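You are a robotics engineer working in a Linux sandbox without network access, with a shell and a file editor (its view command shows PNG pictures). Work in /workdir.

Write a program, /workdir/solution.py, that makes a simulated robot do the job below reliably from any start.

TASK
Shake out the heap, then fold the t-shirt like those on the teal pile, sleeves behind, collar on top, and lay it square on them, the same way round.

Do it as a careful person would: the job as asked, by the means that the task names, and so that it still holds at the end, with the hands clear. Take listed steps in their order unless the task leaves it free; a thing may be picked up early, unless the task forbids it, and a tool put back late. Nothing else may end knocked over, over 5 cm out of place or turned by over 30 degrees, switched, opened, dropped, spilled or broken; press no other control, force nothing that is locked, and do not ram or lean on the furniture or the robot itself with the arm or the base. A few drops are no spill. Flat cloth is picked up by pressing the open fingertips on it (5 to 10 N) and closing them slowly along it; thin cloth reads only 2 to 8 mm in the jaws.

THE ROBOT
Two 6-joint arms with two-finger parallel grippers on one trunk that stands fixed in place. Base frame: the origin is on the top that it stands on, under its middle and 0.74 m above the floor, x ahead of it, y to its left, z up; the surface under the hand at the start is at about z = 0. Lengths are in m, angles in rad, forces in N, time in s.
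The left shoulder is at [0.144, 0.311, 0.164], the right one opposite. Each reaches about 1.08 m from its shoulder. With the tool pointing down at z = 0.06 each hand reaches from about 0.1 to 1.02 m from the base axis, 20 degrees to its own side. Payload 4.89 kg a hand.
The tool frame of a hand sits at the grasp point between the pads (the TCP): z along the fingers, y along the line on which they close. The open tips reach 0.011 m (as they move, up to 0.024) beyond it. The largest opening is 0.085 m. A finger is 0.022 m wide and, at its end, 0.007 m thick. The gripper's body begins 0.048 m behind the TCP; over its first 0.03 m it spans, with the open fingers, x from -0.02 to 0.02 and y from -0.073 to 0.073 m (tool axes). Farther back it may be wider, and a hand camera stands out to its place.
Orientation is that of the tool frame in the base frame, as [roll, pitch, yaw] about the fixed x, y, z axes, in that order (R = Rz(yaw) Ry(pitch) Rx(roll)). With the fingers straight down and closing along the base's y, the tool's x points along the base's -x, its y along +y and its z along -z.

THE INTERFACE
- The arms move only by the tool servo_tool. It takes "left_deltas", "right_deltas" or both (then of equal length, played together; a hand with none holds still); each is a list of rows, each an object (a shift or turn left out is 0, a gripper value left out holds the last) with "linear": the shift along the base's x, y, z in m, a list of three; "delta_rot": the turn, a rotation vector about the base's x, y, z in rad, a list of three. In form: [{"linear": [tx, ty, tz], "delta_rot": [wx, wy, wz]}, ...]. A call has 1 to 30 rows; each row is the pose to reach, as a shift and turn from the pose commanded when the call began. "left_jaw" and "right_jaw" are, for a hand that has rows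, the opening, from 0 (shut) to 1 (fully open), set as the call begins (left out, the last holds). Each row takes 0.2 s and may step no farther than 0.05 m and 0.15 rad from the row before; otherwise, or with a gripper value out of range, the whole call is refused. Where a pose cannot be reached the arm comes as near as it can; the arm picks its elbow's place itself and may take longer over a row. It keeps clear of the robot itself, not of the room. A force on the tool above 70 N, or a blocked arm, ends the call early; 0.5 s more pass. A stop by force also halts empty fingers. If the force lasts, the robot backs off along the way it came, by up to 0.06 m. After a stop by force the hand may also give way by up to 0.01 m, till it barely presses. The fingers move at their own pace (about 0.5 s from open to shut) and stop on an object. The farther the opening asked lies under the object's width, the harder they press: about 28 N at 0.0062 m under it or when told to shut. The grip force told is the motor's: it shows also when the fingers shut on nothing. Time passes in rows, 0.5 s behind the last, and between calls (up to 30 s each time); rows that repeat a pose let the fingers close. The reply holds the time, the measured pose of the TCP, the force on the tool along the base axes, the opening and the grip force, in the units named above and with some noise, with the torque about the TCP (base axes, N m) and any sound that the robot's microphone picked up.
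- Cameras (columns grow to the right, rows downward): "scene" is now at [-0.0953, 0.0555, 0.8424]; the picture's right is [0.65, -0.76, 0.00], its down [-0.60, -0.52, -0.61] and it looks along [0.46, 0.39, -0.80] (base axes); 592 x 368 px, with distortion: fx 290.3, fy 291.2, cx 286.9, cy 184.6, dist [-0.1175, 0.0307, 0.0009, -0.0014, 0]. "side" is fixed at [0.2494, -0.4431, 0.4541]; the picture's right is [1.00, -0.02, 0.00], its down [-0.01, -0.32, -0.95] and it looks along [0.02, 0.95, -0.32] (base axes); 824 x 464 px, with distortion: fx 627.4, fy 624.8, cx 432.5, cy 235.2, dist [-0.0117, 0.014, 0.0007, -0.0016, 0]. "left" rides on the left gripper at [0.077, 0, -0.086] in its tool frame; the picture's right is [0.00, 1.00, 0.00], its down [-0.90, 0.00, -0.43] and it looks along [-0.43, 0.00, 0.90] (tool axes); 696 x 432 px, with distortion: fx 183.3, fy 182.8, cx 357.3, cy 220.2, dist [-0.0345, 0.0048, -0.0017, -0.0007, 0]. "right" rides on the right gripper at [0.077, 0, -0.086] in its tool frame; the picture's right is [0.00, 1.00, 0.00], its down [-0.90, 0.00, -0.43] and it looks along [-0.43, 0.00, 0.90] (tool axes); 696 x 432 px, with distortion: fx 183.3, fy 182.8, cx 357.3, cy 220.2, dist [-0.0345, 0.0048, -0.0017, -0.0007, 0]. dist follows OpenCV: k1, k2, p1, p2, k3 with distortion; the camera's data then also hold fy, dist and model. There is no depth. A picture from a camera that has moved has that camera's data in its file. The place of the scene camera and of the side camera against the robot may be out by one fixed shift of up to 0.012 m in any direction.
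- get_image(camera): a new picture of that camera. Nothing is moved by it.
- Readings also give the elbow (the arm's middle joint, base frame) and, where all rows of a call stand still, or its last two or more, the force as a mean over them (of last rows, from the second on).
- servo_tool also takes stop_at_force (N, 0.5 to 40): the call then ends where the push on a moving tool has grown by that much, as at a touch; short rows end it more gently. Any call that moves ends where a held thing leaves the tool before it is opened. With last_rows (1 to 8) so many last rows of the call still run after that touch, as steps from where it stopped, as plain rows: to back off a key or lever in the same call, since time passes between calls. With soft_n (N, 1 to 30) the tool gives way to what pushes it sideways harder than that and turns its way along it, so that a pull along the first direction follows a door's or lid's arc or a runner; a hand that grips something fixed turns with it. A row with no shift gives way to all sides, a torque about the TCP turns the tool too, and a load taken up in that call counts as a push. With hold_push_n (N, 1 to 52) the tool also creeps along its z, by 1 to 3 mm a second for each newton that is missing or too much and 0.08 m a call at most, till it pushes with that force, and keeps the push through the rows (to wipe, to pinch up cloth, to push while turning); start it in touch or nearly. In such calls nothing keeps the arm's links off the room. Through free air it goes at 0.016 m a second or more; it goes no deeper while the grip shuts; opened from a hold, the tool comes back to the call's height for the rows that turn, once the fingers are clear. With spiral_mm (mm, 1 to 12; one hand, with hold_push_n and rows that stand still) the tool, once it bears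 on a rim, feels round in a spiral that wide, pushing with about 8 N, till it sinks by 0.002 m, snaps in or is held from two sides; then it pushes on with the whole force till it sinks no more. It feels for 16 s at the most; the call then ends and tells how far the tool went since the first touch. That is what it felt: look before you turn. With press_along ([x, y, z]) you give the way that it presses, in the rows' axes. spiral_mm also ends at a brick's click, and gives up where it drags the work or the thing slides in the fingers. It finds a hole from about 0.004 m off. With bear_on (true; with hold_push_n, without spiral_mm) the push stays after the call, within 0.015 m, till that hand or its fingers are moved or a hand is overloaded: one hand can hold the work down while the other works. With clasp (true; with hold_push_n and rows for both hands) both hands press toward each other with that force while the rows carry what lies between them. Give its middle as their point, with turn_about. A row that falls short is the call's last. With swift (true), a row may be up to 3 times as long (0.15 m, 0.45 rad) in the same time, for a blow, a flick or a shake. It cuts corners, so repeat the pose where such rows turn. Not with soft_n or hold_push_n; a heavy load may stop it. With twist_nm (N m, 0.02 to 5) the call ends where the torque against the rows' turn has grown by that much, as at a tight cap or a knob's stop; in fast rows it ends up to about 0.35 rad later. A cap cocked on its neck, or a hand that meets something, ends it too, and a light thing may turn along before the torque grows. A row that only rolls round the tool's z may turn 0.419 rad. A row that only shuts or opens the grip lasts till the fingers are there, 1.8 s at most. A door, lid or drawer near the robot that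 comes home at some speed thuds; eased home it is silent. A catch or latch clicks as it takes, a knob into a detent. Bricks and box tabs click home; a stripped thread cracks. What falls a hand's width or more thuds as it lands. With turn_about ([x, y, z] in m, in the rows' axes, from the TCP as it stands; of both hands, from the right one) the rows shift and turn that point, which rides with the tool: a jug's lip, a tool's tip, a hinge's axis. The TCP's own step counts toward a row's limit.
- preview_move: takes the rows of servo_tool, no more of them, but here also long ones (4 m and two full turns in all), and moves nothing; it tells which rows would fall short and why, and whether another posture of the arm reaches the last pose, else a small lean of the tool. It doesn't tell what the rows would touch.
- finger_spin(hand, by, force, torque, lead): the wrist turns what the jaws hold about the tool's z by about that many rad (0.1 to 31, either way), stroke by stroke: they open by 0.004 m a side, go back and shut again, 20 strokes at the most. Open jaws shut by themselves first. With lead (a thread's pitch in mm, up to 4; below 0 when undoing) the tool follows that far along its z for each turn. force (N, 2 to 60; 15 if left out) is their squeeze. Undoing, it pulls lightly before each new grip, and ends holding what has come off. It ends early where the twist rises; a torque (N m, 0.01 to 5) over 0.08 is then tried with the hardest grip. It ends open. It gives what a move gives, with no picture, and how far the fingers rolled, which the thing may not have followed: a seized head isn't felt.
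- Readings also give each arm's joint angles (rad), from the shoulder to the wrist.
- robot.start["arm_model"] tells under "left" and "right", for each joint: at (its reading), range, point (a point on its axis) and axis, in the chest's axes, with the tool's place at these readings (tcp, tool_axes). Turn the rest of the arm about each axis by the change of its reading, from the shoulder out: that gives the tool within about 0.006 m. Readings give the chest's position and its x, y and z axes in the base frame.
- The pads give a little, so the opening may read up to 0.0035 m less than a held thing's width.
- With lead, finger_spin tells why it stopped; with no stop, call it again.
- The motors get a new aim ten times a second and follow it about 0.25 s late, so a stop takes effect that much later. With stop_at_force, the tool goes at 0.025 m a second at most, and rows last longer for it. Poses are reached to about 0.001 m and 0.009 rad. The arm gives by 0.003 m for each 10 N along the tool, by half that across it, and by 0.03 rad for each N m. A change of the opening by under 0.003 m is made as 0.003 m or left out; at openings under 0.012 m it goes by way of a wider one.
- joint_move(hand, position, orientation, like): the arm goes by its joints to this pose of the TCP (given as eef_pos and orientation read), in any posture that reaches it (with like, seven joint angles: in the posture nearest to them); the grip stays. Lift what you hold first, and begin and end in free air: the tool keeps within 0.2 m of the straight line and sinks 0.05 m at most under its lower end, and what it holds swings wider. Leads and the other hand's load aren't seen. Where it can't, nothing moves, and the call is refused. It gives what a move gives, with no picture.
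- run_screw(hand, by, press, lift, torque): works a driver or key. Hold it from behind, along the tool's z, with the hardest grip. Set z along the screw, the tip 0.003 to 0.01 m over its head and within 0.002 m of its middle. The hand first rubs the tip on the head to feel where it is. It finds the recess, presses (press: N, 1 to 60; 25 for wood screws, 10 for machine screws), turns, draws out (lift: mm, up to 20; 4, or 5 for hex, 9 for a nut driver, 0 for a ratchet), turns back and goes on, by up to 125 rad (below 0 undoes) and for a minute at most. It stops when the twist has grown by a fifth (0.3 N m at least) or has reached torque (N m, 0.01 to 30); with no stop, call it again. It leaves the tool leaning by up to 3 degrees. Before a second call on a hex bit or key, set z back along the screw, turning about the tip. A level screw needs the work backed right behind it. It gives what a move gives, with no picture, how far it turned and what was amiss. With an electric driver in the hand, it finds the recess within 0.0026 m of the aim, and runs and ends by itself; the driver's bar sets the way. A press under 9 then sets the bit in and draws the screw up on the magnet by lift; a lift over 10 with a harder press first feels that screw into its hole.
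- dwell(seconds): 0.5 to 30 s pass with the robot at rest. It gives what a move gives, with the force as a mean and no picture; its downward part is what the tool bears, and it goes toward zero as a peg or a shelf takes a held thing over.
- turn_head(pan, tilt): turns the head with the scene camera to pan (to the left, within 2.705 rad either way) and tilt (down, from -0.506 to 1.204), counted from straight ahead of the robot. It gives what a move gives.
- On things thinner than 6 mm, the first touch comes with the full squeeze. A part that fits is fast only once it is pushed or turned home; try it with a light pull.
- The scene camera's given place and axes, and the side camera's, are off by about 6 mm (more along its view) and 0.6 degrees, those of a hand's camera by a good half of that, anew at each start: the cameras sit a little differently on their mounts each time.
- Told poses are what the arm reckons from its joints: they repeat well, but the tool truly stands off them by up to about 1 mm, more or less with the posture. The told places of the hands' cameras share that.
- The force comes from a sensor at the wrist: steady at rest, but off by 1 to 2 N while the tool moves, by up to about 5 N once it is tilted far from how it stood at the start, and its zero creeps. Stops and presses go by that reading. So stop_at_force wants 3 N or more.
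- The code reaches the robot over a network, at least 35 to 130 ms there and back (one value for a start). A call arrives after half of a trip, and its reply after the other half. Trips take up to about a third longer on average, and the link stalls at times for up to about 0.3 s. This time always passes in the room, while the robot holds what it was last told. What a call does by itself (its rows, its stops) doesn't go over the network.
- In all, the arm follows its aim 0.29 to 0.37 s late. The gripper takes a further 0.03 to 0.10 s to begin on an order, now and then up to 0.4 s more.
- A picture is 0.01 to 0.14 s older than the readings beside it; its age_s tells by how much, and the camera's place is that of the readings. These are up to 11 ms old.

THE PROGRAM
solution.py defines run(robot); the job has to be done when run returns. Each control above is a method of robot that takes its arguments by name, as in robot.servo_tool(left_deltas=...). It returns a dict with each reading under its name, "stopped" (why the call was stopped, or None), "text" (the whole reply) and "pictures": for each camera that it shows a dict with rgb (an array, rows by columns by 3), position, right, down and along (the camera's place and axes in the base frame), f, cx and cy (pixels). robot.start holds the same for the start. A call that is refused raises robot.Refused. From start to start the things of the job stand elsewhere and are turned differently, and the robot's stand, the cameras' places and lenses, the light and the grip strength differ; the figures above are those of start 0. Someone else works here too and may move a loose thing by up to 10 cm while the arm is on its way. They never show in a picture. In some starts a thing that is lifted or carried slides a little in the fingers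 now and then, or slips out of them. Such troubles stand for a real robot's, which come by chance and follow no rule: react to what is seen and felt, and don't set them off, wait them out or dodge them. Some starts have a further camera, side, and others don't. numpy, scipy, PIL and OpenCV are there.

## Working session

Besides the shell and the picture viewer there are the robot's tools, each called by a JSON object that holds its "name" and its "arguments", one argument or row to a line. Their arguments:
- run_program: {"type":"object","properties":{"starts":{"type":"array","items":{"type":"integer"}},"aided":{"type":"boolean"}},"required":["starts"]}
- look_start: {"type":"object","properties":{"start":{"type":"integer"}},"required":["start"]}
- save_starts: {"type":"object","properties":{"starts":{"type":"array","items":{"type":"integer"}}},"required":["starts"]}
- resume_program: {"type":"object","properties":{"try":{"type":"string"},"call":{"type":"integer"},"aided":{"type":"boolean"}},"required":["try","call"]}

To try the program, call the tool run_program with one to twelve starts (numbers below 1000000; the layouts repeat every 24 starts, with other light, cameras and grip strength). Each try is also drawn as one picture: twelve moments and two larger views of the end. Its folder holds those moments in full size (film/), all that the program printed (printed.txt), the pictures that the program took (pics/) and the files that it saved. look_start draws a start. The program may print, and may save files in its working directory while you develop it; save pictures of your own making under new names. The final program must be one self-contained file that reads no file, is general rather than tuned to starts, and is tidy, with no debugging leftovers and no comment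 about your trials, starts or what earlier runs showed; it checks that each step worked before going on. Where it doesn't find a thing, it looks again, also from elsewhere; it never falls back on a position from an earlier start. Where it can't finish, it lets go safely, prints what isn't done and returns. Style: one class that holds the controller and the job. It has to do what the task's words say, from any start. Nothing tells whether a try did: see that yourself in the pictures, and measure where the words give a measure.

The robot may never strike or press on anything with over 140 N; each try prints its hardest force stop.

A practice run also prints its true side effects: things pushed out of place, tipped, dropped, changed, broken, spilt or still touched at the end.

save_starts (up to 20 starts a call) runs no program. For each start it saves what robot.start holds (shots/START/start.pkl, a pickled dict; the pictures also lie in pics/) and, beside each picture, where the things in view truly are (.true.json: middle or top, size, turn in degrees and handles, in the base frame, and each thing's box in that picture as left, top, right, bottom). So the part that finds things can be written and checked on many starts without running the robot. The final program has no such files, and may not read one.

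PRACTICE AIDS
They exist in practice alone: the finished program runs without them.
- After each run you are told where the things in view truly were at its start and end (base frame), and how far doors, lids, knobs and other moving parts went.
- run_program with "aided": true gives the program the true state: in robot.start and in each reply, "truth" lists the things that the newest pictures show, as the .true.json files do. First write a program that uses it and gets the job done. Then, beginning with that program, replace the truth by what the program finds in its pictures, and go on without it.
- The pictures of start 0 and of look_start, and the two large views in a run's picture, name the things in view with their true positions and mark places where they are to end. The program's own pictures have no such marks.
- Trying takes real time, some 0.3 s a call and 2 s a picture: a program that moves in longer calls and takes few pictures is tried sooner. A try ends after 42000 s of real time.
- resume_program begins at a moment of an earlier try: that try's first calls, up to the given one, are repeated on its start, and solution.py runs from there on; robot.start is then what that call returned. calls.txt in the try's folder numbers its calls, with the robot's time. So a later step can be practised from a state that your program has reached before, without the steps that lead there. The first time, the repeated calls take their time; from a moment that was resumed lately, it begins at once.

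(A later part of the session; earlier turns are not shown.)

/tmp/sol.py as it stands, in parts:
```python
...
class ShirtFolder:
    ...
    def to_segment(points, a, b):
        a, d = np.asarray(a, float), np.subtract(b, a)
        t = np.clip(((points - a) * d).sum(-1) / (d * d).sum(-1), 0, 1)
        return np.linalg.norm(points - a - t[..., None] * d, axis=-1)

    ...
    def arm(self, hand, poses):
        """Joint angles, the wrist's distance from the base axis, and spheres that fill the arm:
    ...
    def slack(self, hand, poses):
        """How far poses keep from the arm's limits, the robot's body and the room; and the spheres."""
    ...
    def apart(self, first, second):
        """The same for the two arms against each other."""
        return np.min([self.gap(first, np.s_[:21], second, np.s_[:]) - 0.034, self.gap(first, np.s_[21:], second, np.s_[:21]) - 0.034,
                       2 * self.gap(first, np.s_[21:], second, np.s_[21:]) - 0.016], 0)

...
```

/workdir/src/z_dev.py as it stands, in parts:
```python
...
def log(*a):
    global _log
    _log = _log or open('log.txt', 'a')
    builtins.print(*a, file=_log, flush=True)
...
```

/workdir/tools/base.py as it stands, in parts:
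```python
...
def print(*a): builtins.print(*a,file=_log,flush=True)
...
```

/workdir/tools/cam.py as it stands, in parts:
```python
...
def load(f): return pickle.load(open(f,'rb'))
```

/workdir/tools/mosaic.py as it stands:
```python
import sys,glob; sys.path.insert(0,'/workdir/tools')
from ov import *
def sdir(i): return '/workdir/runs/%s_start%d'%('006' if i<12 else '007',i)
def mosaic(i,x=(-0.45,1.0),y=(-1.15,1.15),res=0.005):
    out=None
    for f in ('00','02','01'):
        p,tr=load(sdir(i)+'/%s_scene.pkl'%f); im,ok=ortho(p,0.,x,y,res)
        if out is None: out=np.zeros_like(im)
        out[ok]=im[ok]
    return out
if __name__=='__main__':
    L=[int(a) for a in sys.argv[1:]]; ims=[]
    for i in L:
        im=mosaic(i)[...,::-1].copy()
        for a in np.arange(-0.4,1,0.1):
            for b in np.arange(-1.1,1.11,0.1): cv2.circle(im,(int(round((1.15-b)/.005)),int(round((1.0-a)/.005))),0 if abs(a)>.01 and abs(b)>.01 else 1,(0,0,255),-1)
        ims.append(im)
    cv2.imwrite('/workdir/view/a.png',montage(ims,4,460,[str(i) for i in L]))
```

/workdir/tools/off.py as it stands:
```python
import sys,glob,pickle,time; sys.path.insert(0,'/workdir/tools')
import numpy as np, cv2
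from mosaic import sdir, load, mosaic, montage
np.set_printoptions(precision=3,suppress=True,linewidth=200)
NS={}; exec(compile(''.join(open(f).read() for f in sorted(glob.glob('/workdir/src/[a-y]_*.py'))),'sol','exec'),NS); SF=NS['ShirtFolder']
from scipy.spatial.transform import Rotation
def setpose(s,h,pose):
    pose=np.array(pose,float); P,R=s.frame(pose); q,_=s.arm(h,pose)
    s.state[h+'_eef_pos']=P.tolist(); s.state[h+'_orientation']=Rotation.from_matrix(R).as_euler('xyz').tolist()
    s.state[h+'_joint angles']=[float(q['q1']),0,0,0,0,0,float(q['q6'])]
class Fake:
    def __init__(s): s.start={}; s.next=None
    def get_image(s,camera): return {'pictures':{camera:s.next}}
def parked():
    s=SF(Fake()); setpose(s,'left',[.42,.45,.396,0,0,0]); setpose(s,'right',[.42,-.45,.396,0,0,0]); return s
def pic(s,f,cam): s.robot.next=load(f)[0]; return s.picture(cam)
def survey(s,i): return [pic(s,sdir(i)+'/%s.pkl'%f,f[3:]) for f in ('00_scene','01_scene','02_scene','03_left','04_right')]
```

View /workdir/view/a.png

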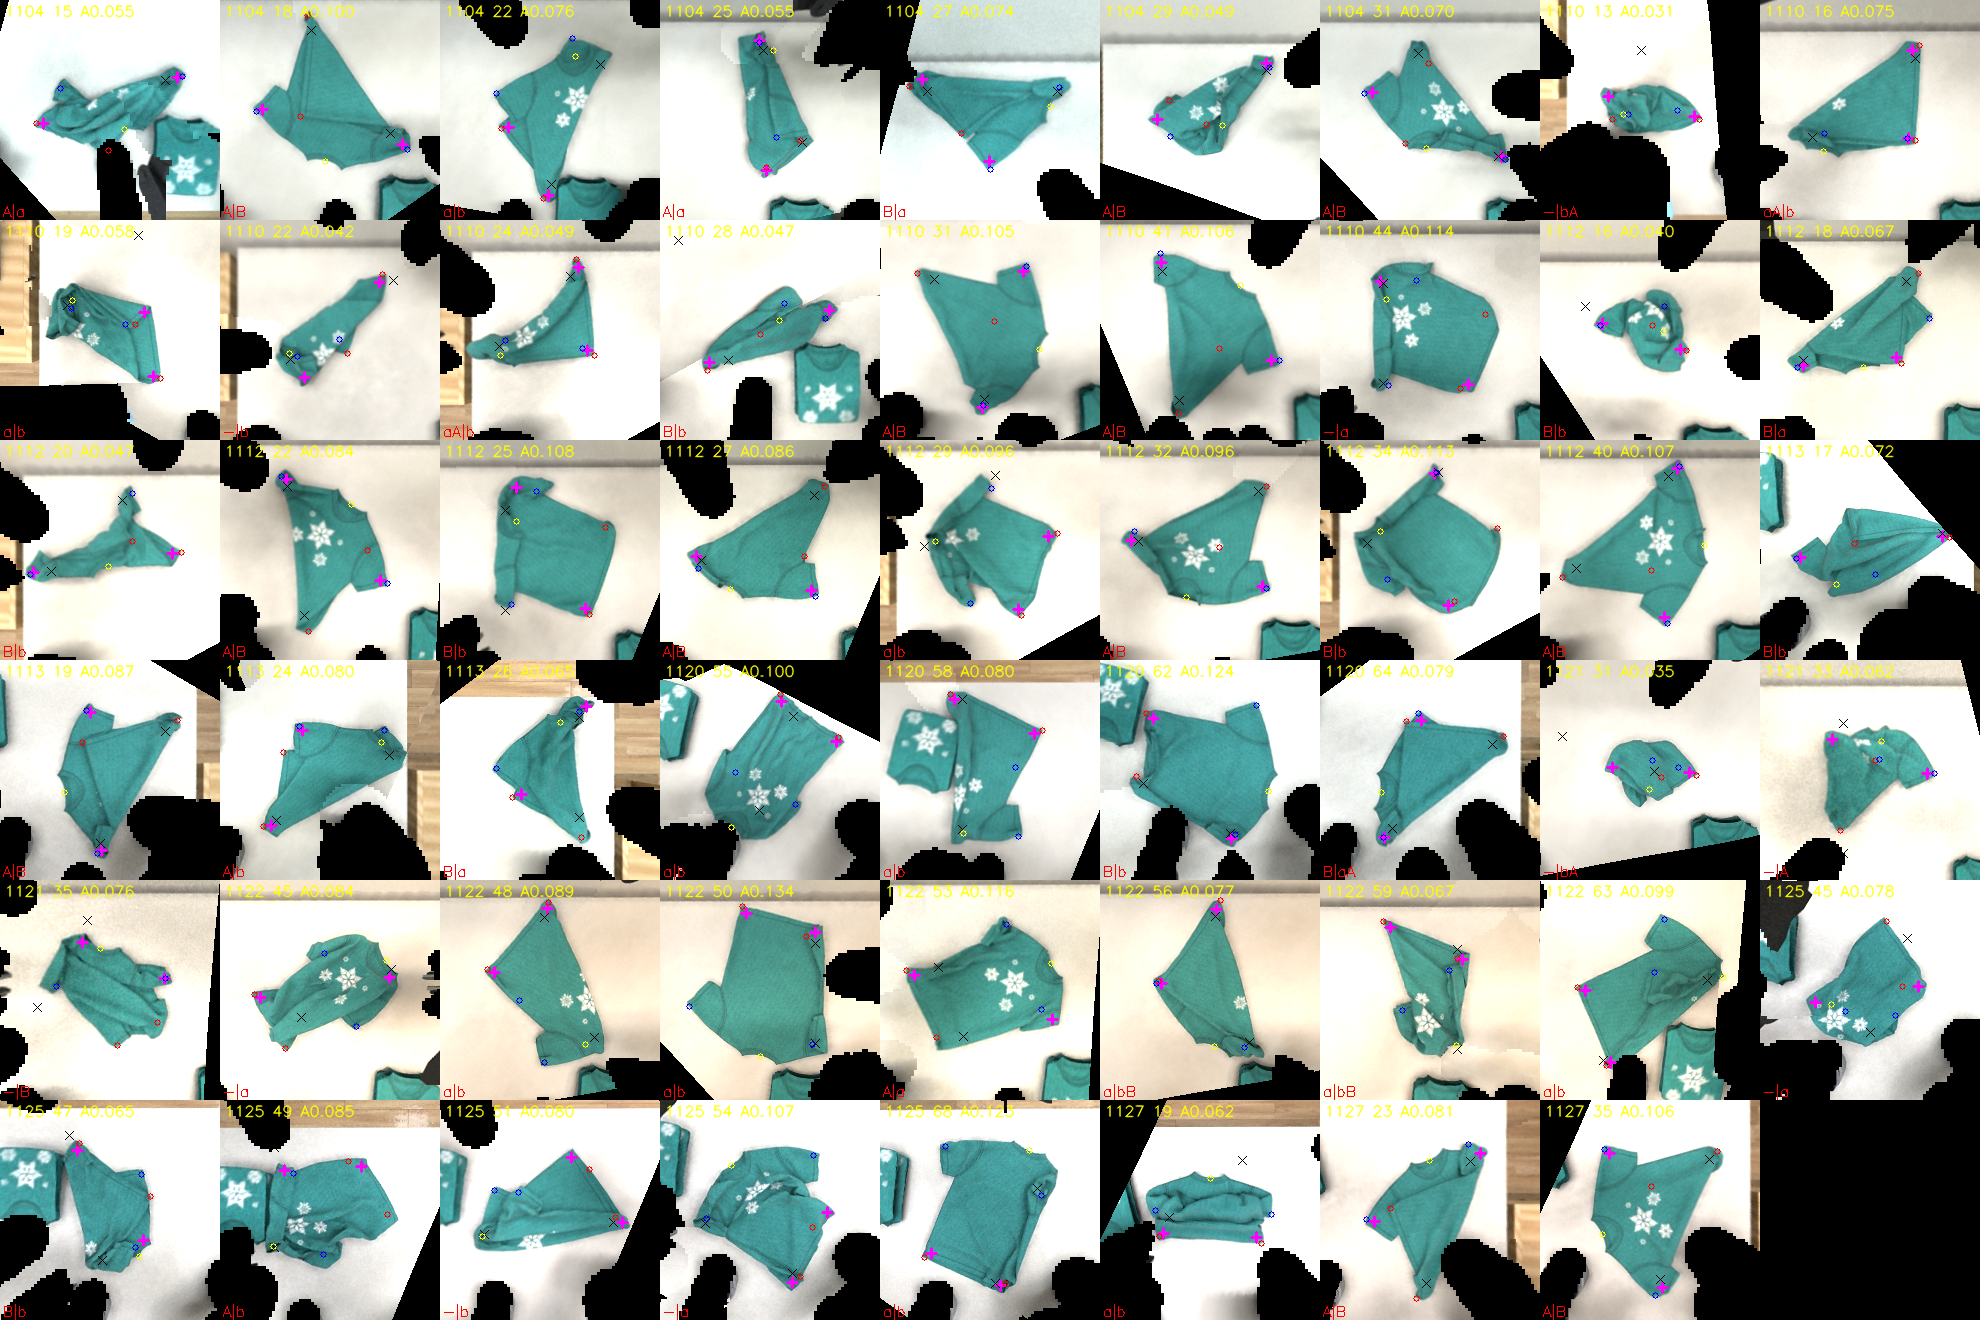

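```bash
cd /workdir && for n in 1127 1120 1113; do echo "=== $n"; grep -nE -B4 "^FAIL" runs/039_start$n/log.txt | grep -v TRUTH | cut -c1-260 | head -60; done; grep -hE "^PLAN [a-z]" runs/039_start1120/log.txt; cat runs/039_start1120/printed.txt
```

```text
=== 1127
95-    servo_tool 1 t 201.0 real 20 L [ 0.29  -0.063  0.002 -1.609 -0.058  0.126] [1.4, 1.2, 7.2] 0.0117 R [ 0.279 -0.334  0.007 -1.619 -0.046  0.506] [2.5, 2.5, 6.3] 0.0129 
96-    servo_tool 1 t 206.8 real 86 L [ 0.29  -0.063  0.002 -1.61  -0.064  0.132] [1.3, -1.4, 7.9] 0.0035 R [ 0.279 -0.334  0.007 -1.617 -0.043  0.505] [-0.1, 1.6, 10.5] 0.0043 
97-PINCH turn_over [0.0035, 0.0043]
98-    servo_tool 30 t 213.8 real 95 L [ 0.033 -0.306  0.487 -1.045  0.209  0.435] [0.4, -0.9, 0.6] 0.0035 R [ 0.168 -0.546  0.487 -1.031  0.474  0.426] [-2.0, 1.4, -2.7] 0.0043 
99:FAIL turn_over 213.8 the left hand fell short of its goal
100:FAIL spread_out 213.8 the left hand fell short of its goal
101:FAIL fold_side 213.8 the left hand fell short of its goal
=== 1120
132-PINCH halve [0.0056, 0.0048]
133-INJECT [0, 5, ('left',)]
134-    servo_tool 7 t 210.2 real 49 L [ 0.241 -0.042  0.127 -2.051  0.12   0.353] [0.6, -0.5, -0.2] 0.0053 R [ 0.185 -0.15   0.127  1.092  0.317 -0.055] [-0.8, -0.4, -1.2] 0.0044 
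135-    servo_tool 4 t 211.9 real 26 L [ 0.24  -0.042  0.127 -2.052  0.122  0.352] [0.7, -0.3, -0.2] 0.0304 R [ 0.185 -0.15   0.127  1.09   0.315 -0.057] [-0.3, -0.5, -1.4] 0.0044 
136:FAIL halve 211.9 injected
=== 1113
76-PINCH turn_over [0.0049, 0.0043]
77-INJECT [0, -7, ('right',)]
78-    servo_tool 27 t 130.2 real 97 L [ 0.128  0.007  0.426 -2.842 -0.012  0.046] [-0.9, 0.4, -0.1] 0.0043 R [ 0.394  0.088  0.427  0.296 -0.023  0.057] [-0.3, 0.4, -0.4] 0.0043 
79-    servo_tool 4 t 131.9 real 21 L [ 0.129  0.007  0.427 -2.842 -0.012  0.046] [-1.2, 0.3, 0.4] 0.0043 R [ 0.394  0.088  0.427  0.296 -0.025  0.057] [-0.2, 0.4, -0.2] 0.0304 
80:FAIL turn_over 131.9 injected
81:FAIL spread_out 131.9 injected
82:FAIL fold_side 131.9 injected
--
196-    servo_tool 12 t 359.8 real 3 L [ 0.42   0.45   0.4    0.002  0.    -0.002] [-0.7, 0.6, -0.1] 0.0592 R [ 0.42  -0.45   0.4    0.004 -0.002 -0.002] [0.2, 0.3, -0.6] 0.0596 
197-    servo_tool 15 t 363.6 real 4 L [ 0.182 -0.423  0.143 -1.963  0.278  0.54 ] [-1.3, -0.3, 0.4] 0.0592 R [ 0.566 -0.426  0.14  -1.422  0.063  0.64 ] [-0.7, 0.3, -1.2] 0.0596 
198-    servo_tool 12 t 366.8 real 3 L [ 0.421  0.45   0.4   -0.007 -0.009  0.009] [-1.0, 0.6, 0.3] 0.0592 R [ 0.42  -0.45   0.4   -0.001 -0.004  0.002] [0.5, 0.2, -0.9] 0.0596 
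199-    servo_tool 13 t 370.4 real 3 L [ 0.186 -0.433  0.138 -1.979  0.278  0.556] [-0.4, 0.2, 0.4] 0.0592 R [ 0.566 -0.426  0.14  -1.416  0.061  0.636] [-1.0, -0.4, -1.4] 0.0596 
200:FAIL shake_out 370.4 the hands found no way to their goals
201:FAIL spread_out 370.4 the hands found no way to their goals
202:FAIL fold_side 370.4 the hands found no way to their goals
--
216-PLAN   left slack 0.003 [ 0.568 -0.454  0.007 -0.865 -0.278  0.42 ] [ 0.127 -0.117  0.04   1.122 -0.054  0.226] spin 114 leans 0.50 0.23
217-PLAN   right slack 0.002 [ 0.177 -0.445  0.009 -2.825  0.613  0.137] [ 0.276 -0.477  0.04  -0.838  0.245  0.04 ] spin 114 leans 0.63 0.25
218-    servo_tool 8 t 406.3 real 28 L [ 0.569 -0.453  0.134 -0.86  -0.264  0.41 ] [-0.9, 0.5, 0.2] 0.0592 R [ 0.177 -0.445  0.137 -2.822  0.609  0.131] [0.7, 0.7, 0.3] 0.0596 
219-    servo_tool 4 t 407.7 real 5 L [ 0.568 -0.455  0.027 -0.872 -0.282  0.424] [-0.7, 1.9, 0.9] 0.0592 R [ 0.177 -0.444  0.058 -2.827  0.617  0.136] [0.4, 0.9, 0.2] 0.0596 
220:FAIL shake_out 407.7 the left hand fell short of its goal
221:FAIL spread_out 407.7 the left hand fell short of its goal
222:FAIL fold_side 407.7 the left hand fell short of its goal
--
234-PLAN   left slack 0.054 [ 0.178 -0.444  0.009  0.932  0.324  0.538] [ 0.592 -0.119  0.04  -0.577  0.033  0.05 ] spin -86 leans 0.63 0.06
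235-PLAN   right slack 0.021 [ 0.568 -0.452  0.009 -1.735  0.162  0.607] [ 0.607 -0.509  0.04  -3.244 -0.006 -0.06 ] spin -86 leans 0.63 0.06
236-    servo_tool 11 t 444.8 real 25 L [ 0.183 -0.433  0.142  0.918  0.386  0.489] [-0.6, -0.2, 0.3] 0.0592 R [ 0.569 -0.452  0.136 -1.742  0.158  0.605] [-0.7, 0.0, -1.9] 0.0596 
237-    servo_tool 4 t 446.0 real 3 L [ 0.181 -0.439  0.077  0.928  0.39   0.519] [-0.9, -0.4, 0.6] 0.0592 R [ 0.568 -0.453  0.065 -1.741  0.167  0.606] [-0.8, 0.3, -1.6] 0.0596 
238:FAIL shake_out 446.0 the left hand fell short of its goal
239:FAIL spread_out 446.0 the left hand fell short of its goal
240:FAIL fold_side 446.0 the left hand fell short of its goal
--
256-PLAN   left slack 0.054 [ 0.178 -0.444  0.009  0.895  0.344  0.525] [ 0.592 -0.119  0.04  -0.698  0.039  0.046] spin -91 leans 0.63 0.06
257-PLAN   right slack 0.037 [ 0.566 -0.419  0.007 -1.386 -0.033  0.503] [ 0.607 -0.509  0.04  -2.979  0.01  -0.059] spin -91 leans 0.50 0.06
258-    servo_tool 8 t 484.2 real 25 L [ 0.182 -0.434  0.136  0.885  0.394  0.463] [-1.0, 0.4, 0.3] 0.0592 R [ 0.566 -0.419  0.136 -1.389 -0.029  0.499] [-0.3, 0.0, -1.5] 0.0592 
259-    servo_tool 4 t 485.5 real 3 L [ 0.181 -0.439  0.077  0.891  0.366  0.503] [-1.1, 0.4, 1.1] 0.0592 R [ 0.567 -0.419  0.063 -1.388 -0.03   0.5  ] [-0.4, 0.0, -1.6] 0.0592 
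260:FAIL shake_out 485.5 the left hand fell short of its goal
261:FAIL spread_out 485.5 the left hand fell short of its goal
262:FAIL fold_side 485.5 the left hand fell short of its goal
--
276-PLAN   left slack 0.054 [ 0.178 -0.443  0.009  0.899  0.342  0.526] [ 0.592 -0.119  0.04  -0.692  0.038  0.046] spin -91 leans 0.63 0.06
277-PLAN   right slack 0.036 [ 0.566 -0.42   0.007 -1.425 -0.013  0.503] [ 0.607 -0.509  0.04  -3.015  0.008 -0.06 ] spin -91 leans 0.50 0.06
278-    servo_tool 8 t 524.0 real 27 L [ 0.182 -0.434  0.136  0.885  0.39   0.468] [-1.0, -0.3, 0.1] 0.0592 R [ 0.566 -0.42   0.136 -1.427 -0.017  0.504] [-0.5, 0.0, -1.6] 0.0599 
279-    servo_tool 4 t 525.2 real 4 L [ 0.18  -0.439  0.077  0.895  0.367  0.505] [-0.8, 0.2, 0.6] 0.0592 R [ 0.566 -0.42   0.063 -1.426 -0.016  0.504] [-0.8, -0.1, -1.5] 0.0599 
280:FAIL shake_out 525.2 the left hand fell short of its goal
281:FAIL spread_out 525.2 the left hand fell short of its goal
282:FAIL fold_side 525.2 the left hand fell short of its goal
PLAN shake_out cost 2.1 apart 0.006
PLAN turn_over cost 1.8 apart 0.047
PLAN fold_side cost 6.2 apart 0.000
PLAN fold_side cost 0.5 apart 0.029
PLAN halve cost 2.0 apart 0.011
PLAN halve cost 2.7 apart 0.016
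PLAN stack cost 2.4 apart 0.023
PLAN shake_out cost 2.5 apart 0.021
PLAN shake_out cost 3.6 apart 0.012
PLAN shake_out cost 2.7 apart 0.020
PLAN shake_out cost 5.9 apart 0.023
practice limit at shake_out
```

```bash
cd /workdir && grep -hE "^FAIL (shake|turn|fold|halve|stack)" runs/039_*/log.txt | cut -d' ' -f2,4- | sort | uniq -c | sort -rn; for d in runs/039_*; do echo $d $(grep -hE "^PLAN (shake|turn)" $d/log.txt | awk '{print substr($2,1,1) $4}'); done
```

```text
      7 fold_side the shirt was not found
      7 fold_side injected
      5 fold_side the left hand fell short of its goal
      4 shake_out the left hand fell short of its goal
      3 shake_out injected
      2 turn_over injected
      2 stack injected
      2 fold_side the first side is not folded in
      1 turn_over the left hand fell short of its goal
      1 stack the shirt was not found
      1 stack the shirt is not folded to size
      1 shake_out the hands found no way to their goals
      1 shake_out a move was stopped: stopped in row 5 (right hand): the held thing left the tool; the commanded pose is now the measured one
      1 shake_out a move was stopped: stopped in row 12 (left hand): the held thing left the tool; the commanded pose is now the measured one
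      1 shake_out a move was stopped: stopped in row 1 (right hand): the held thing left the tool; the commanded pose is now the measured one
      1 halve injected
      1 fold_side the hands found no way to their goals
      1 fold_side a move was stopped: stopped in row 5 (right hand): the held thing left the tool; the commanded pose is now the measured one
      1 fold_side a move was stopped: stopped in row 12 (left hand): the held thing left the tool; the commanded pose is now the measured one
      1 fold_side a move was stopped: stopped in row 1 (right hand): the held thing left the tool; the commanded pose is now the measured one
runs/039_start1104 s2.4 s1.7 s0.3 s1.9 s1.8 s2.7 s1.7 s2.2 s0.3 t2.4 t2.0
runs/039_start1107 s1.0
runs/039_start1110 s1.8 s1.5 s0.6 s1.6 s0.6 s3.5 s2.9 s0.4 t11.8 t1.8 t0.9 s2.8 s0.5 t10.0
runs/039_start1112 s2.3 t0.4 s0.6 s0.7 s2.3 s0.5 s2.5 s0.9 s2.0 s0.8 t1.6 s0.9
runs/039_start1113 s2.8 t1.9 s2.3 s1.5 s2.1 s2.1 s7.6 s8.3 s7.2 s6.5 s6.5
runs/039_start1114 s0.6 t0.2
runs/039_start1117 s1.7 t1.6
runs/039_start1120 s2.1 t1.8 s2.5 s3.6 s2.7 s5.9
runs/039_start1121 s0.7 t0.2 s1.5 s2.4 s1.6 t2.9 t2.4 t1.3
runs/039_start1122 s2.1 t0.6 s3.0 s1.9 s0.5 t6.9 s1.2 s0.6 s2.5
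runs/039_start1125 s2.1 t2.2 s3.0 s1.7 s1.2 s10.7 s2.8 s1.8 t3.4
runs/039_start1127 s3.2 t2.3 t9.5 s4.3 s2.2 t10.5 t4.2 t8.7 s2.2
```

```bash
cd /workdir && sed -n 84,92p runs/039_start1127/log.txt | cut -c1-240; cat > tools/t1.py <<'E'
from off import *
import re
s=parked()
L=np.array([0.033,-0.306,0.487,-1.045,0.209,0.435]);R=np.array([0.168,-0.546,0.487,-1.031,0.474,0.426])
print(s.slack('left',L)[0],s.slack('right',R)[0],s.apart(s.arm('left',L)[1],s.arm('right',R)[1]))
for L in ([0.181,-0.439,0.077,0.928,0.39,0.519],[0.182,-0.423,0.143,-1.963,0.278,0.54],[0.186,-0.433,0.138,-1.979,0.278,0.556],[0.182,-0.434,0.136,0.885,0.394,0.463]):
    sp=s.arm('left',np.array(L))[1]; print((s.to_segment(sp[13:],[.06,-.42,0],[.06,-.42,.17])-s.RADII[13:]).min())
for n in (1120,):
    d='/workdir/runs/039_start%d'%n; st=pickle.load(open(sorted(glob.glob(d+'/*.st'))[2],'rb')); print(st['table'])
    for l in open(d+'/log.txt'):
        m=re.findall(r'[LR] \[([^\]]*)\] \[([^\]]*)\]',l)
        if l.startswith('STEP'): print(l[:30].strip())
        if len(m)==2:
            for h,(p,f) in zip(('left','right'),m):
                sp=s.arm(h,np.array(p.split(),float))[1]
                for nrm,off,wall in st['table']:
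                    if wall:
                        b=sp[:,:2]@nrm+s.RADII-off
                        if b.max()>-0.02: print(l[:40],h,p,b.argmax(),'%.3f'%b.max(),nrm)
E
tools/py tools/t1.py
```

```text
TRUTH [{'name': 'snowflake t-shirt', 'centre': [0.482, -0.204, -0.005], 'corners': [[0.598, 0.036, -0.01], [0.265, -0.049, 0.002], [0.265, -0.362, 0.007], [0.598, -0.434, 0.01]], 'top_z': 0.016, 'own_corners': [[0.265, -0.362, 0.007], [0.27
HEM [3.098 1.   ] print 0.0001 cut 0.00 area 0.116 length 0.350
STEP turn_over 165.4 
STAGE [ 0.27 -0.29] 0.65 cpu 27
PLAN turn_over cost 9.5 apart 0.010
PLAN   left slack 0.013 [ 0.289 -0.063 -0.001 -1.612 -0.055  0.127] [ 0.321 -0.077  0.012 -0.916 -0.048 -0.037] spin 40 leans 0.14 0.06
PLAN   right slack 0.000 [ 0.277 -0.335  0.003 -1.612 -0.039  0.502] [ 0.489 -0.296  0.012 -0.916 -0.048 -0.037] spin 40 leans 0.50 0.06
    servo_tool 6 t 194.8 real 21 L [ 0.289 -0.063  0.128 -1.62  -0.058  0.129] [0.2, -0.1, -0.1] 0.0597 R [ 0.278 -0.336  0.131 -1.61   0.042  0.503] [-0.2, 1.3, -3.0] 0.0601 
    servo_tool 4 t 196.4 real 4 L [ 0.289 -0.062 -0.001 -1.609 -0.058  0.126] [0.6, -0.1, 0.4] 0.0597 R [ 0.278 -0.335  0.003 -1.615 -0.035  0.503] [0.0, 0.9, -2.4] 0.0601 
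0.08410651011319892 0.061806797600720914 -0.03517982868963669
0.09056838102128478
0.08618057615875689
0.08659641651927444
0.09426842385109355
[(array([ 1.   , -0.009]), np.float64(0.5750000000000001), False), (array([0.009, 1.   ]), np.float64(0.9650000000000001), True), (array([-1.   ,  0.009]), np.float64(0.24), True), (array([-0.009, -1.   ]), np.float64(0.535), False)]
STEP survey 0.0 ()
STEP take_off 28.2 ()
STEP fold_side 28.2 (1,)
STEP spread_out 28.2 ()
STEP shake_out 61.1
STEP turn_over 106.9
STEP fold_side 164.9 (-1,)
STEP halve 186.9 ()
STEP let_go 211.9 ()
STEP halve 216.3 ()
STEP stack 253.8 ()
STEP square_up 283.3 ()
STEP check 305.8
STEP let_go 307.6 ()
STEP check 310.1
STEP let_go 311.6 ()
STEP take_off 314.5 ()
STEP shake_out 315.9
STEP fold_side 352.9 (1,)
STEP spread_out 352.9 ()
STEP shake_out 356.8
STEP shake_out 422.2
STEP shake_out 468.1
```

```bash
cd /workdir && ls runs/039_start1120 | grep -v pkl | head -40; tail -5 runs/039_start1120/calls.txt | cut -c1-300; grep -v TRUTH runs/039_start1120/log.txt | awk '/STEP take_off 314/{p=1} p' | cut -c1-215
```

```text
calls.txt
film
film.png
log.txt
pics
printed.txt
solution.py
state_000.st
state_028.st
state_061.st
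state_106.st
state_164.st
state_186.st
state_211.st
state_216.st
state_253.st
state_283.st
state_307.st
state_311.st
state_314.st
state_315.st
state_352.st
state_356.st
state_422.st
state_468.st
239 528.8 s servo_tool
240 532.3 s servo_tool
241 535.1 s servo_tool
242 537.1 s servo_tool
243 537.2 s get_image
STEP take_off 314.5 ()
    servo_tool 3 t 315.9 real 1 L [ 0.433  0.217  0.264  0.002  0.179 -0.304] [-0.1, 0.3, 0.8] 0.0848 R [ 0.42  -0.45   0.57  -0.004  0.002  0.004] [0.1, -0.1, -2.0] 0.0428 
CHECK 315.9 over 0.015 along [0.025 0.027 0.025 0.026 0.022] left [0.006 0.005 0.008 0.005 0.005] scores [0.915 0.968 0.909 0.974 0.951] aside 0.001
STEP shake_out 315.9 
STAGE [ 0.24 -0.14] -0.52 cpu 6
PLAN shake_out cost 2.5 apart 0.021
PLAN   left slack 0.017 [ 0.299  0.267  0.049 -2.613  0.186  0.178] [ 0.105  0.013  0.04  -2.894 -0.015  0.258] spin -16 leans 0.26 0.26
PLAN   right slack 0.010 [ 0.268  0.143  0.048  2.129  0.015 -0.138] [ 0.04  -0.099  0.04   1.847 -0.058 -0.016] spin -16 leans 0.14 0.06
    servo_tool 12 t 323.4 real 5 L [ 0.299  0.267  0.176 -2.618  0.189  0.187] [0.4, -0.9, 0.3] 0.0597 R [ 0.268  0.142  0.175  2.133  0.018 -0.136] [-0.6, -0.4, -1.8] 0.06 
    servo_tool 4 t 325.0 real 5 L [ 0.298  0.267  0.05  -2.614  0.189  0.178] [0.8, 0.0, 0.5] 0.0597 R [ 0.269  0.144  0.048  2.124  0.009 -0.138] [0.1, -0.6, -1.0] 0.06 
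    servo_tool 1 t 326.1 real 14 L [ 0.298  0.267  0.049 -2.614  0.189  0.177] [0.7, -0.5, 0.3] 0.0428 R [ 0.269  0.144  0.047  2.124  0.008 -0.139] [-0.2, -0.5, 0.0] 0.0428 
    servo_tool 1 t 329.0 real 60 L [ 0.298  0.267  0.046 -2.617  0.188  0.179] [-1.3, -1.0, 6.8] 0.0275 R [ 0.27   0.144  0.045  2.125  0.008 -0.145] [1.7, 1.3, 7.0] 0.0257 
    servo_tool 1 t 330.3 real 30 L [ 0.299  0.267  0.045 -2.609  0.177  0.18 ] [1.5, -2.2, 6.0] 0.0133 R [ 0.269  0.144  0.046  2.125  0.01  -0.141] [1.0, 0.4, 7.9] 0.0124 
    servo_tool 1 t 336.0 real 187 L [ 0.299  0.266  0.045 -2.611  0.184  0.181] [-0.1, -3.6, 6.2] 0.0027 R [ 0.269  0.144  0.046  2.127  0.007 -0.146] [-1.0, 1.5, 7.7] 0.0044 
PINCH shake_out [0.0027, 0.0044]
    servo_tool 22 t 341.3 real 91 L [ 0.483 -0.211  0.497 -2.894 -0.013  0.467] [-0.6, -1.8, 1.1] 0.0024 R [ 0.423 -0.316  0.496  1.848  0.093 -0.156] [0.2, 1.1, -0.9] 0.0041 
    servo_tool 2 t 342.4 real 14 L [ 0.487 -0.203  0.501 -2.896 -0.008  0.48 ] [-2.6, -5.6, 0.2] 0.0024 R [ 0.419 -0.322  0.501  1.848  0.134 -0.022] [2.7, 5.2, -1.6] 0.0041 
    servo_tool 14 t 346.0 real 51 L [ 0.488 -0.203  0.5   -2.895 -0.015  0.486] [-4.1, -6.8, 1.1] 0.0024 R [ 0.418 -0.324  0.5    1.841  0.142 -0.017] [3.5, 5.5, -1.3] 0.0044 
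    servo_tool 18 t 350.4 real 74 L [ 0.108  0.017  0.041 -2.896 -0.017  0.262] [-2.8, -5.6, 0.8] 0.0024 R [ 0.038 -0.104  0.041  1.845 -0.06  -0.01 ] [4.0, 5.8, -1.9] 0.0041 
    servo_tool 5 t 352.9 real 25 L [ 0.109  0.029  0.164 -2.894 -0.024  0.251] [-0.5, -0.8, 0.3] 0.0257 R [ 0.034 -0.106  0.165  1.847 -0.055 -0.01 ] [-0.5, 1.1, -1.6] 0.026 
DONE shake_out 352.9 
DONE take_off 352.9 
STEP fold_side 352.9 (1,)
STEP spread_out 352.9 ()
    servo_tool 3 t 354.3 real 1 L [ 0.109  0.029  0.164 -2.894 -0.023  0.249] [-0.2, -0.3, 0.2] 0.0257 R [ 0.161 -0.127  0.312  2.503  0.178  0.303] [0.7, -0.8, -1.0] 0.0848 
    servo_tool 3 t 356.8 real 2 L [ 0.109  0.029  0.164 -2.894 -0.022  0.25 ] [-0.8, -0.7, 0.6] 0.0257 R [ 0.138 -0.093  0.366  2.501  0.344  0.002] [-0.7, 0.4, -0.5] 0.0848 
HEM [-0.582  0.778] print 0.0052 cut 0.04 area 0.100 length 0.429
STEP shake_out 356.8 
STAGE [ 0.34 -0.07] -1.57 cpu 43
PLAN shake_out cost 3.6 apart 0.012
PLAN   left slack 0.004 [ 0.047 -0.07   0.006 -3.653  0.298 -0.236] [ 0.145  0.08   0.04  -3.394 -0.015 -0.058] spin 15 leans 0.38 0.06
PLAN   right slack 0.058 [ 0.438 -0.173  0.002  1.452  0.06  -0.007] [0.535 0.08  0.04  1.711 0.059 0.008] spin 15 leans 0.06 0.06
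    servo_tool 6 t 389.6 real 23 L [ 0.047 -0.07   0.134 -3.649  0.297 -0.231] [0.7, 0.2, 0.0] 0.0597 R [ 0.438 -0.172  0.131  1.453  0.066 -0.01 ] [-0.1, 0.8, -1.5] 0.06 
    servo_tool 4 t 391.3 real 6 L [ 0.048 -0.07   0.006 -3.657  0.297 -0.237] [1.2, -0.5, 0.8] 0.0597 R [ 0.439 -0.173  0.002  1.452  0.057 -0.008] [0.5, -0.1, -0.7] 0.06 
    servo_tool 1 t 392.6 real 13 L [ 0.048 -0.07   0.007 -3.657  0.296 -0.236] [0.9, -0.4, 1.0] 0.0423 R [ 0.439 -0.173 -0.     1.452  0.055 -0.008] [-0.3, 0.5, 1.8] 0.0428 
    servo_tool 1 t 393.9 real 16 L [ 0.048 -0.07   0.007 -3.66   0.298 -0.231] [1.1, -1.4, 6.2] 0.026 R [ 0.439 -0.173  0.001  1.452  0.055 -0.008] [0.4, 0.6, 8.9] 0.0264 
    servo_tool 1 t 395.8 real 22 L [ 0.048 -0.071  0.007 -3.659  0.299 -0.237] [1.9, -0.9, 8.2] 0.0133 R [ 0.439 -0.173  0.002  1.452  0.06  -0.009] [-2.6, -0.2, 8.4] 0.0133 
    servo_tool 1 t 401.5 real 88 L [ 0.048 -0.071  0.007 -3.658  0.3   -0.239] [0.5, -1.0, 7.8] 0.0044 R [ 0.439 -0.173  0.002  1.453  0.062 -0.009] [-2.1, -0.2, 8.4] 0.0053 
PINCH shake_out [0.0044, 0.0053]
    servo_tool 14 t 405.1 real 48 L [ 0.184 -0.259  0.398 -3.387  0.124  0.078] [0.5, -0.3, -0.2] 0.0041 R [ 0.494 -0.261  0.397  1.711  0.052  0.007] [-0.3, 0.1, -0.9] 0.0053 
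    servo_tool 1 t 406.0 real 13 L [ 0.176 -0.26   0.4   -3.4    0.165  0.127] [0.6, -1.3, -0.5] 0.0041 R [ 0.505 -0.26   0.4    1.709  0.012  0.009] [0.1, 0.1, -1.1] 0.0053 
    servo_tool 1 t 407.9 real 25 L [ 0.164 -0.261  0.4   -3.392  0.202  0.164] [1.2, -0.7, 0.2] 0.0041 R [ 0.515 -0.261  0.399  1.709 -0.038  0.007] [-0.1, 0.7, -0.9] 0.0053 
    servo_tool 1 t 408.8 real 11 L [ 0.155 -0.26   0.401 -3.393  0.246  0.198] [1.5, -0.3, -0.4] 0.0041 R [ 0.525 -0.26   0.4    1.707 -0.092  0.007] [-0.4, 0.2, -0.7] 0.0053 
    servo_tool 1 t 409.8 real 11 L [ 0.145 -0.261  0.399 -3.397  0.278  0.239] [1.2, -0.7, -0.2] 0.0041 R [ 0.535 -0.26   0.4    1.716 -0.145  0.012] [0.7, 0.8, -1.6] 0.0053 
    servo_tool 1 t 410.7 real 11 L [ 0.135 -0.261  0.4   -3.394  0.287  0.237] [1.8, -1.3, -0.3] 0.0041 R [ 0.545 -0.261  0.399  1.716 -0.136  0.014] [-0.3, 0.8, -1.7] 0.0053 
    servo_tool 1 t 411.6 real 11 L [ 0.129 -0.26   0.4   -3.394  0.287  0.238] [3.0, -0.9, -0.1] 0.0041 R [ 0.555 -0.261  0.4    1.707 -0.144  0.006] [-0.9, 0.7, -0.6] 0.0053 
    servo_tool 14 t 412.9 real 18 L [ 0.124 -0.255  0.392 -3.395  0.274  0.239] [2.2, -1.7, -1.0] 0.0041 R [ 0.555 -0.26   0.4    1.707 -0.142  0.006] [-1.1, 0.7, -1.2] 0.0053 
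    servo_tool 13 t 416.7 real 54 L [ 0.125  0.079  0.041 -3.392 -0.01  -0.052] [1.8, -0.7, -0.3] 0.0041 R [0.555 0.08  0.04  1.712 0.057 0.008] [-1.3, -0.7, -1.1] 0.0053 
    servo_tool 5 t 418.6 real 16 L [ 0.124  0.077  0.165 -3.392 -0.012 -0.054] [-0.9, -0.9, -0.6] 0.026 R [0.557 0.08  0.166 1.712 0.057 0.008] [-0.2, 0.1, -0.6] 0.0252 
DONE shake_out 418.6 
    servo_tool 6 t 420.6 real 2 L [ 0.124  0.077  0.165 -3.392 -0.011 -0.057] [-0.4, -0.7, -0.4] 0.026 R [ 0.371  0.045  0.372  1.     0.351 -0.002] [-0.3, -0.2, -2.0] 0.0852 
    servo_tool 3 t 422.2 real 1 L [ 0.124  0.077  0.165 -3.392 -0.011 -0.057] [-0.7, -0.6, 0.0] 0.026 R [ 0.343  0.09   0.428  0.999  0.18  -0.306] [-1.0, 0.7, -0.9] 0.0852 
HEM [-1.782  0.744] print 0.0014 cut 0.00 area 0.079 length 0.304
STEP shake_out 422.2 
STAGE [ 0.24 -0.14] -0.52 cpu 5
PLAN shake_out cost 2.7 apart 0.020
PLAN   left slack 0.022 [ 0.433 -0.131  0.002 -0.786  0.042  0.042] [ 0.147  0.087  0.04   0.445 -0.026  0.054] spin 71 leans 0.06 0.06
PLAN   right slack 0.015 [ 0.143 -0.077  0.003  0.785  0.131  0.046] [-0.003 -0.173  0.04   2.016  0.054  0.226] spin 71 leans 0.14 0.23
    servo_tool 11 t 430.6 real 6 L [ 0.433 -0.13   0.13  -0.786  0.037  0.034] [0.5, -0.7, 0.3] 0.06 R [ 0.142 -0.077  0.13   0.789  0.132  0.054] [0.2, 0.7, -0.6] 0.06 
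    servo_tool 4 t 432.3 real 5 L [ 0.434 -0.131  0.002 -0.786  0.043  0.048] [-0.2, -0.7, 1.1] 0.06 R [ 0.145 -0.077  0.004  0.78   0.128  0.044] [-0.6, 0.4, -0.4] 0.06 
    servo_tool 1 t 433.9 real 23 L [ 0.434 -0.131  0.003 -0.786  0.044  0.047] [0.6, 0.3, 6.1] 0.0405 R [ 0.146 -0.076  0.002  0.777  0.122  0.046] [0.2, -1.1, 8.0] 0.0428 
    servo_tool 1 t 435.3 real 21 L [ 0.435 -0.131  0.003 -0.786  0.039  0.044] [0.9, 0.5, 6.7] 0.0275 R [ 0.145 -0.076  0.003  0.785  0.125  0.044] [0.2, -1.5, 10.4] 0.0264 
    servo_tool 1 t 436.6 real 22 L [ 0.435 -0.131  0.004 -0.784  0.046  0.05 ] [1.6, 0.1, 7.1] 0.0133 R [ 0.145 -0.076  0.003  0.785  0.128  0.041] [1.6, 0.0, 4.8] 0.0121 
    servo_tool 1 t 442.3 real 108 L [ 0.434 -0.131  0.003 -0.791  0.047  0.054] [1.0, 0.7, 6.7] 0.0044 R [ 0.145 -0.076  0.003  0.787  0.125  0.038] [0.0, 0.8, 4.4] 0.0044 
PINCH shake_out [0.0044, 0.0044]
    servo_tool 26 t 448.4 real 98 L [ 0.525 -0.138  0.497  0.446 -0.161  0.195] [-0.5, -1.0, -0.1] 0.0041 R [ 0.38  -0.39   0.498  2.012  0.197  0.172] [0.9, 0.4, -2.0] 0.0044 
    servo_tool 2 t 449.5 real 15 L [ 0.531 -0.129  0.5    0.444 -0.172  0.196] [-1.1, -1.6, 0.2] 0.0041 R [ 0.376 -0.397  0.499  2.013  0.05   0.228] [0.9, 0.3, -1.0] 0.0044 
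    servo_tool 1 t 450.6 real 15 L [ 0.535 -0.121  0.5    0.45  -0.163  0.196] [-1.2, -2.5, 0.5] 0.0041 R [ 0.371 -0.406  0.501  2.022  0.056  0.224] [1.3, 1.6, -0.8] 0.0044 
    servo_tool 14 t 455.1 real 57 L [ 0.535 -0.119  0.501  0.445 -0.169  0.195] [-1.3, -2.4, 0.4] 0.0041 R [ 0.37  -0.406  0.501  2.011  0.058  0.225] [1.3, 1.8, -1.2] 0.0044 
    servo_tool 16 t 460.0 real 68 L [ 0.156  0.1    0.039  0.442 -0.025  0.057] [-0.3, -1.4, -0.3] 0.0041 R [-0.009 -0.185  0.039  2.022  0.054  0.226] [1.1, 2.2, -1.0] 0.0044 
    servo_tool 5 t 461.9 real 17 L [ 0.16   0.096  0.165  0.442  0.113 -0.085] [0.1, -0.6, -0.3] 0.0252 R [-0.008 -0.176  0.164  2.02   0.053  0.224] [0.4, 0.2, -1.1] 0.0252 
DONE shake_out 461.9 
    servo_tool 6 t 464.8 real 5 L [ 0.29  -0.061  0.36   0.997  0.18   0.302] [1.0, -1.7, 0.2] 0.0852 R [-0.008 -0.176  0.163  2.022  0.053  0.227] [0.1, 0.6, -1.1] 0.0252 
    servo_tool 3 t 466.4 real 1 L [ 0.228 -0.047  0.411  1.002 -0.004  0.   ] [-0.4, -0.7, 0.4] 0.0852 R [-0.008 -0.176  0.163  2.022  0.053  0.227] [0.2, 0.3, -1.2] 0.0252 
    servo_tool 3 t 468.1 real 1 L [ 0.228 -0.048  0.44   1.     0.005  0.001] [-0.5, -0.7, 0.0] 0.0852 R [-0.008 -0.176  0.163  2.022  0.053  0.227] [0.1, 0.4, -1.3] 0.0252 
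HEM [2.698 0.829] print 0.0002 cut 0.10 area 0.124 length 0.422
STEP shake_out 468.1 
STAGE [ 0.3 -0.2] 0.70 cpu 46
PLAN shake_out cost 5.9 apart 0.023
PLAN   left slack -0.000 [ 0.341  0.058  0.002 -0.832  0.044  0.04 ] [ 0.311 -0.446  0.04  -2.278  0.046  0.161] spin -83 leans 0.06 0.17
PLAN   right slack 0.019 [-0.019 -0.175  0.003  1.758 -0.082  0.112] [ 0.06  -0.147  0.04   0.313 -0.218  0.057] spin -83 leans 0.14 0.23
    servo_tool 9 t 500.9 real 24 L [ 0.342  0.058  0.129 -0.833  0.044  0.043] [-0.1, -0.8, 0.7] 0.0592 R [-0.02  -0.175  0.13   1.755 -0.088  0.113] [0.5, 0.3, -0.6] 0.0592 
    servo_tool 4 t 502.6 real 6 L [ 0.341  0.058  0.003 -0.833  0.04   0.039] [-0.5, -2.8, 3.8] 0.0592 R [-0.019 -0.175  0.004  1.754 -0.08   0.114] [0.1, 0.7, -0.5] 0.0592 
    servo_tool 1 t 504.3 real 23 L [ 0.341  0.059  0.002 -0.831  0.036  0.036] [0.0, -0.6, 5.6] 0.0393 R [-0.019 -0.176  0.001  1.756 -0.078  0.114] [1.2, -1.2, 7.7] 0.0423 
    servo_tool 1 t 505.6 real 20 L [ 0.342  0.058  0.003 -0.831  0.038  0.038] [1.0, -0.8, 6.9] 0.0269 R [-0.018 -0.174  0.002  1.754 -0.085  0.105] [3.0, -0.3, 7.2] 0.0264 
    servo_tool 1 t 507.1 real 27 L [ 0.341  0.058  0.003 -0.83   0.045  0.036] [1.1, 0.6, 8.2] 0.0139 R [-0.018 -0.174  0.003  1.754 -0.084  0.099] [2.5, 0.9, 8.4] 0.0128 
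    servo_tool 1 t 512.8 real 106 L [ 0.341  0.058  0.002 -0.831  0.044  0.04 ] [-1.0, -2.2, 6.8] 0.0048 R [-0.018 -0.174  0.003  1.755 -0.087  0.105] [1.9, 1.0, 7.7] 0.0044 
PINCH shake_out [0.0048, 0.0044]
    servo_tool 26 t 518.9 real 94 L [ 0.546 -0.196  0.398 -2.274  0.044  0.38 ] [0.1, -1.6, 0.5] 0.0044 R [ 0.345  0.04   0.397  0.321 -0.152 -0.092] [0.8, 0.1, -0.8] 0.0041 
    servo_tool 1 t 519.8 real 12 L [ 0.552 -0.203  0.4   -2.284  0.049  0.446] [0.4, -0.6, 0.3] 0.0044 R [ 0.34   0.049  0.4    0.306 -0.127 -0.098] [0.9, 0.1, -1.9] 0.0041 
    servo_tool 1 t 520.8 real 14 L [ 0.558 -0.211  0.401 -2.274  0.045  0.513] [0.3, -1.6, 0.1] 0.0044 R [ 0.333  0.056  0.4    0.314 -0.089 -0.115] [1.0, 1.1, -2.0] 0.0041 
    servo_tool 1 t 521.7 real 14 L [ 0.564 -0.219  0.399 -2.275  0.045  0.571] [-0.1, -1.1, 0.8] 0.0044 R [ 0.327  0.065  0.401  0.313 -0.056 -0.124] [0.2, 0.1, -1.6] 0.0041 
    servo_tool 1 t 522.6 real 14 L [ 0.571 -0.227  0.4   -2.277  0.047  0.646] [0.3, -1.2, 0.9] 0.0044 R [ 0.32   0.072  0.4    0.315 -0.018 -0.149] [0.4, -0.2, -1.6] 0.0041 
    servo_tool 1 t 524.3 real 26 L [ 0.579 -0.234  0.401 -2.28   0.04   0.638] [0.3, -1.3, 0.2] 0.0044 R [ 0.314  0.079  0.4    0.307 -0.018 -0.139] [1.3, 0.3, -2.0] 0.0041 
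    servo_tool 1 t 525.2 real 14 L [ 0.584 -0.242  0.4   -2.278  0.048  0.643] [0.1, -0.5, 0.8] 0.0044 R [ 0.307  0.087  0.4    0.318 -0.019 -0.146] [0.9, -0.5, -1.8] 0.0041 
    servo_tool 14 t 528.8 real 57 L [ 0.584 -0.242  0.399 -2.277  0.048  0.645] [0.4, -0.7, 0.7] 0.0044 R [ 0.307  0.087  0.4    0.31  -0.02  -0.144] [1.3, -0.8, -1.2] 0.0041 
    servo_tool 13 t 532.3 real 61 L [ 0.324 -0.461  0.041 -2.275  0.038  0.159] [0.0, -0.1, -0.1] 0.0044 R [ 0.047 -0.131  0.04   0.312 -0.217  0.057] [2.3, 0.3, -1.5] 0.0041 
    servo_tool 5 t 535.1 real 21 L [ 0.325 -0.455  0.164 -2.275  0.046  0.158] [-0.1, -0.9, 0.2] 0.0252 R [ 0.038 -0.129  0.164  0.313 -0.218  0.062] [0.0, 0.1, -1.4] 0.0252 
DONE shake_out 535.1 
    servo_tool 6 t 537.1 real 2 L [ 0.299 -0.245  0.381 -2.507 -0.001  0.001] [0.1, -0.2, -0.3] 0.0848 R [ 0.038 -0.129  0.164  0.313 -0.218  0.06 ] [0.1, 0.0, -1.4] 0.0252 
HEM [-0.182  0.859] print 0.0001 cut 0.00 area 0.079 length 0.414
ENOUGH shake_out
```

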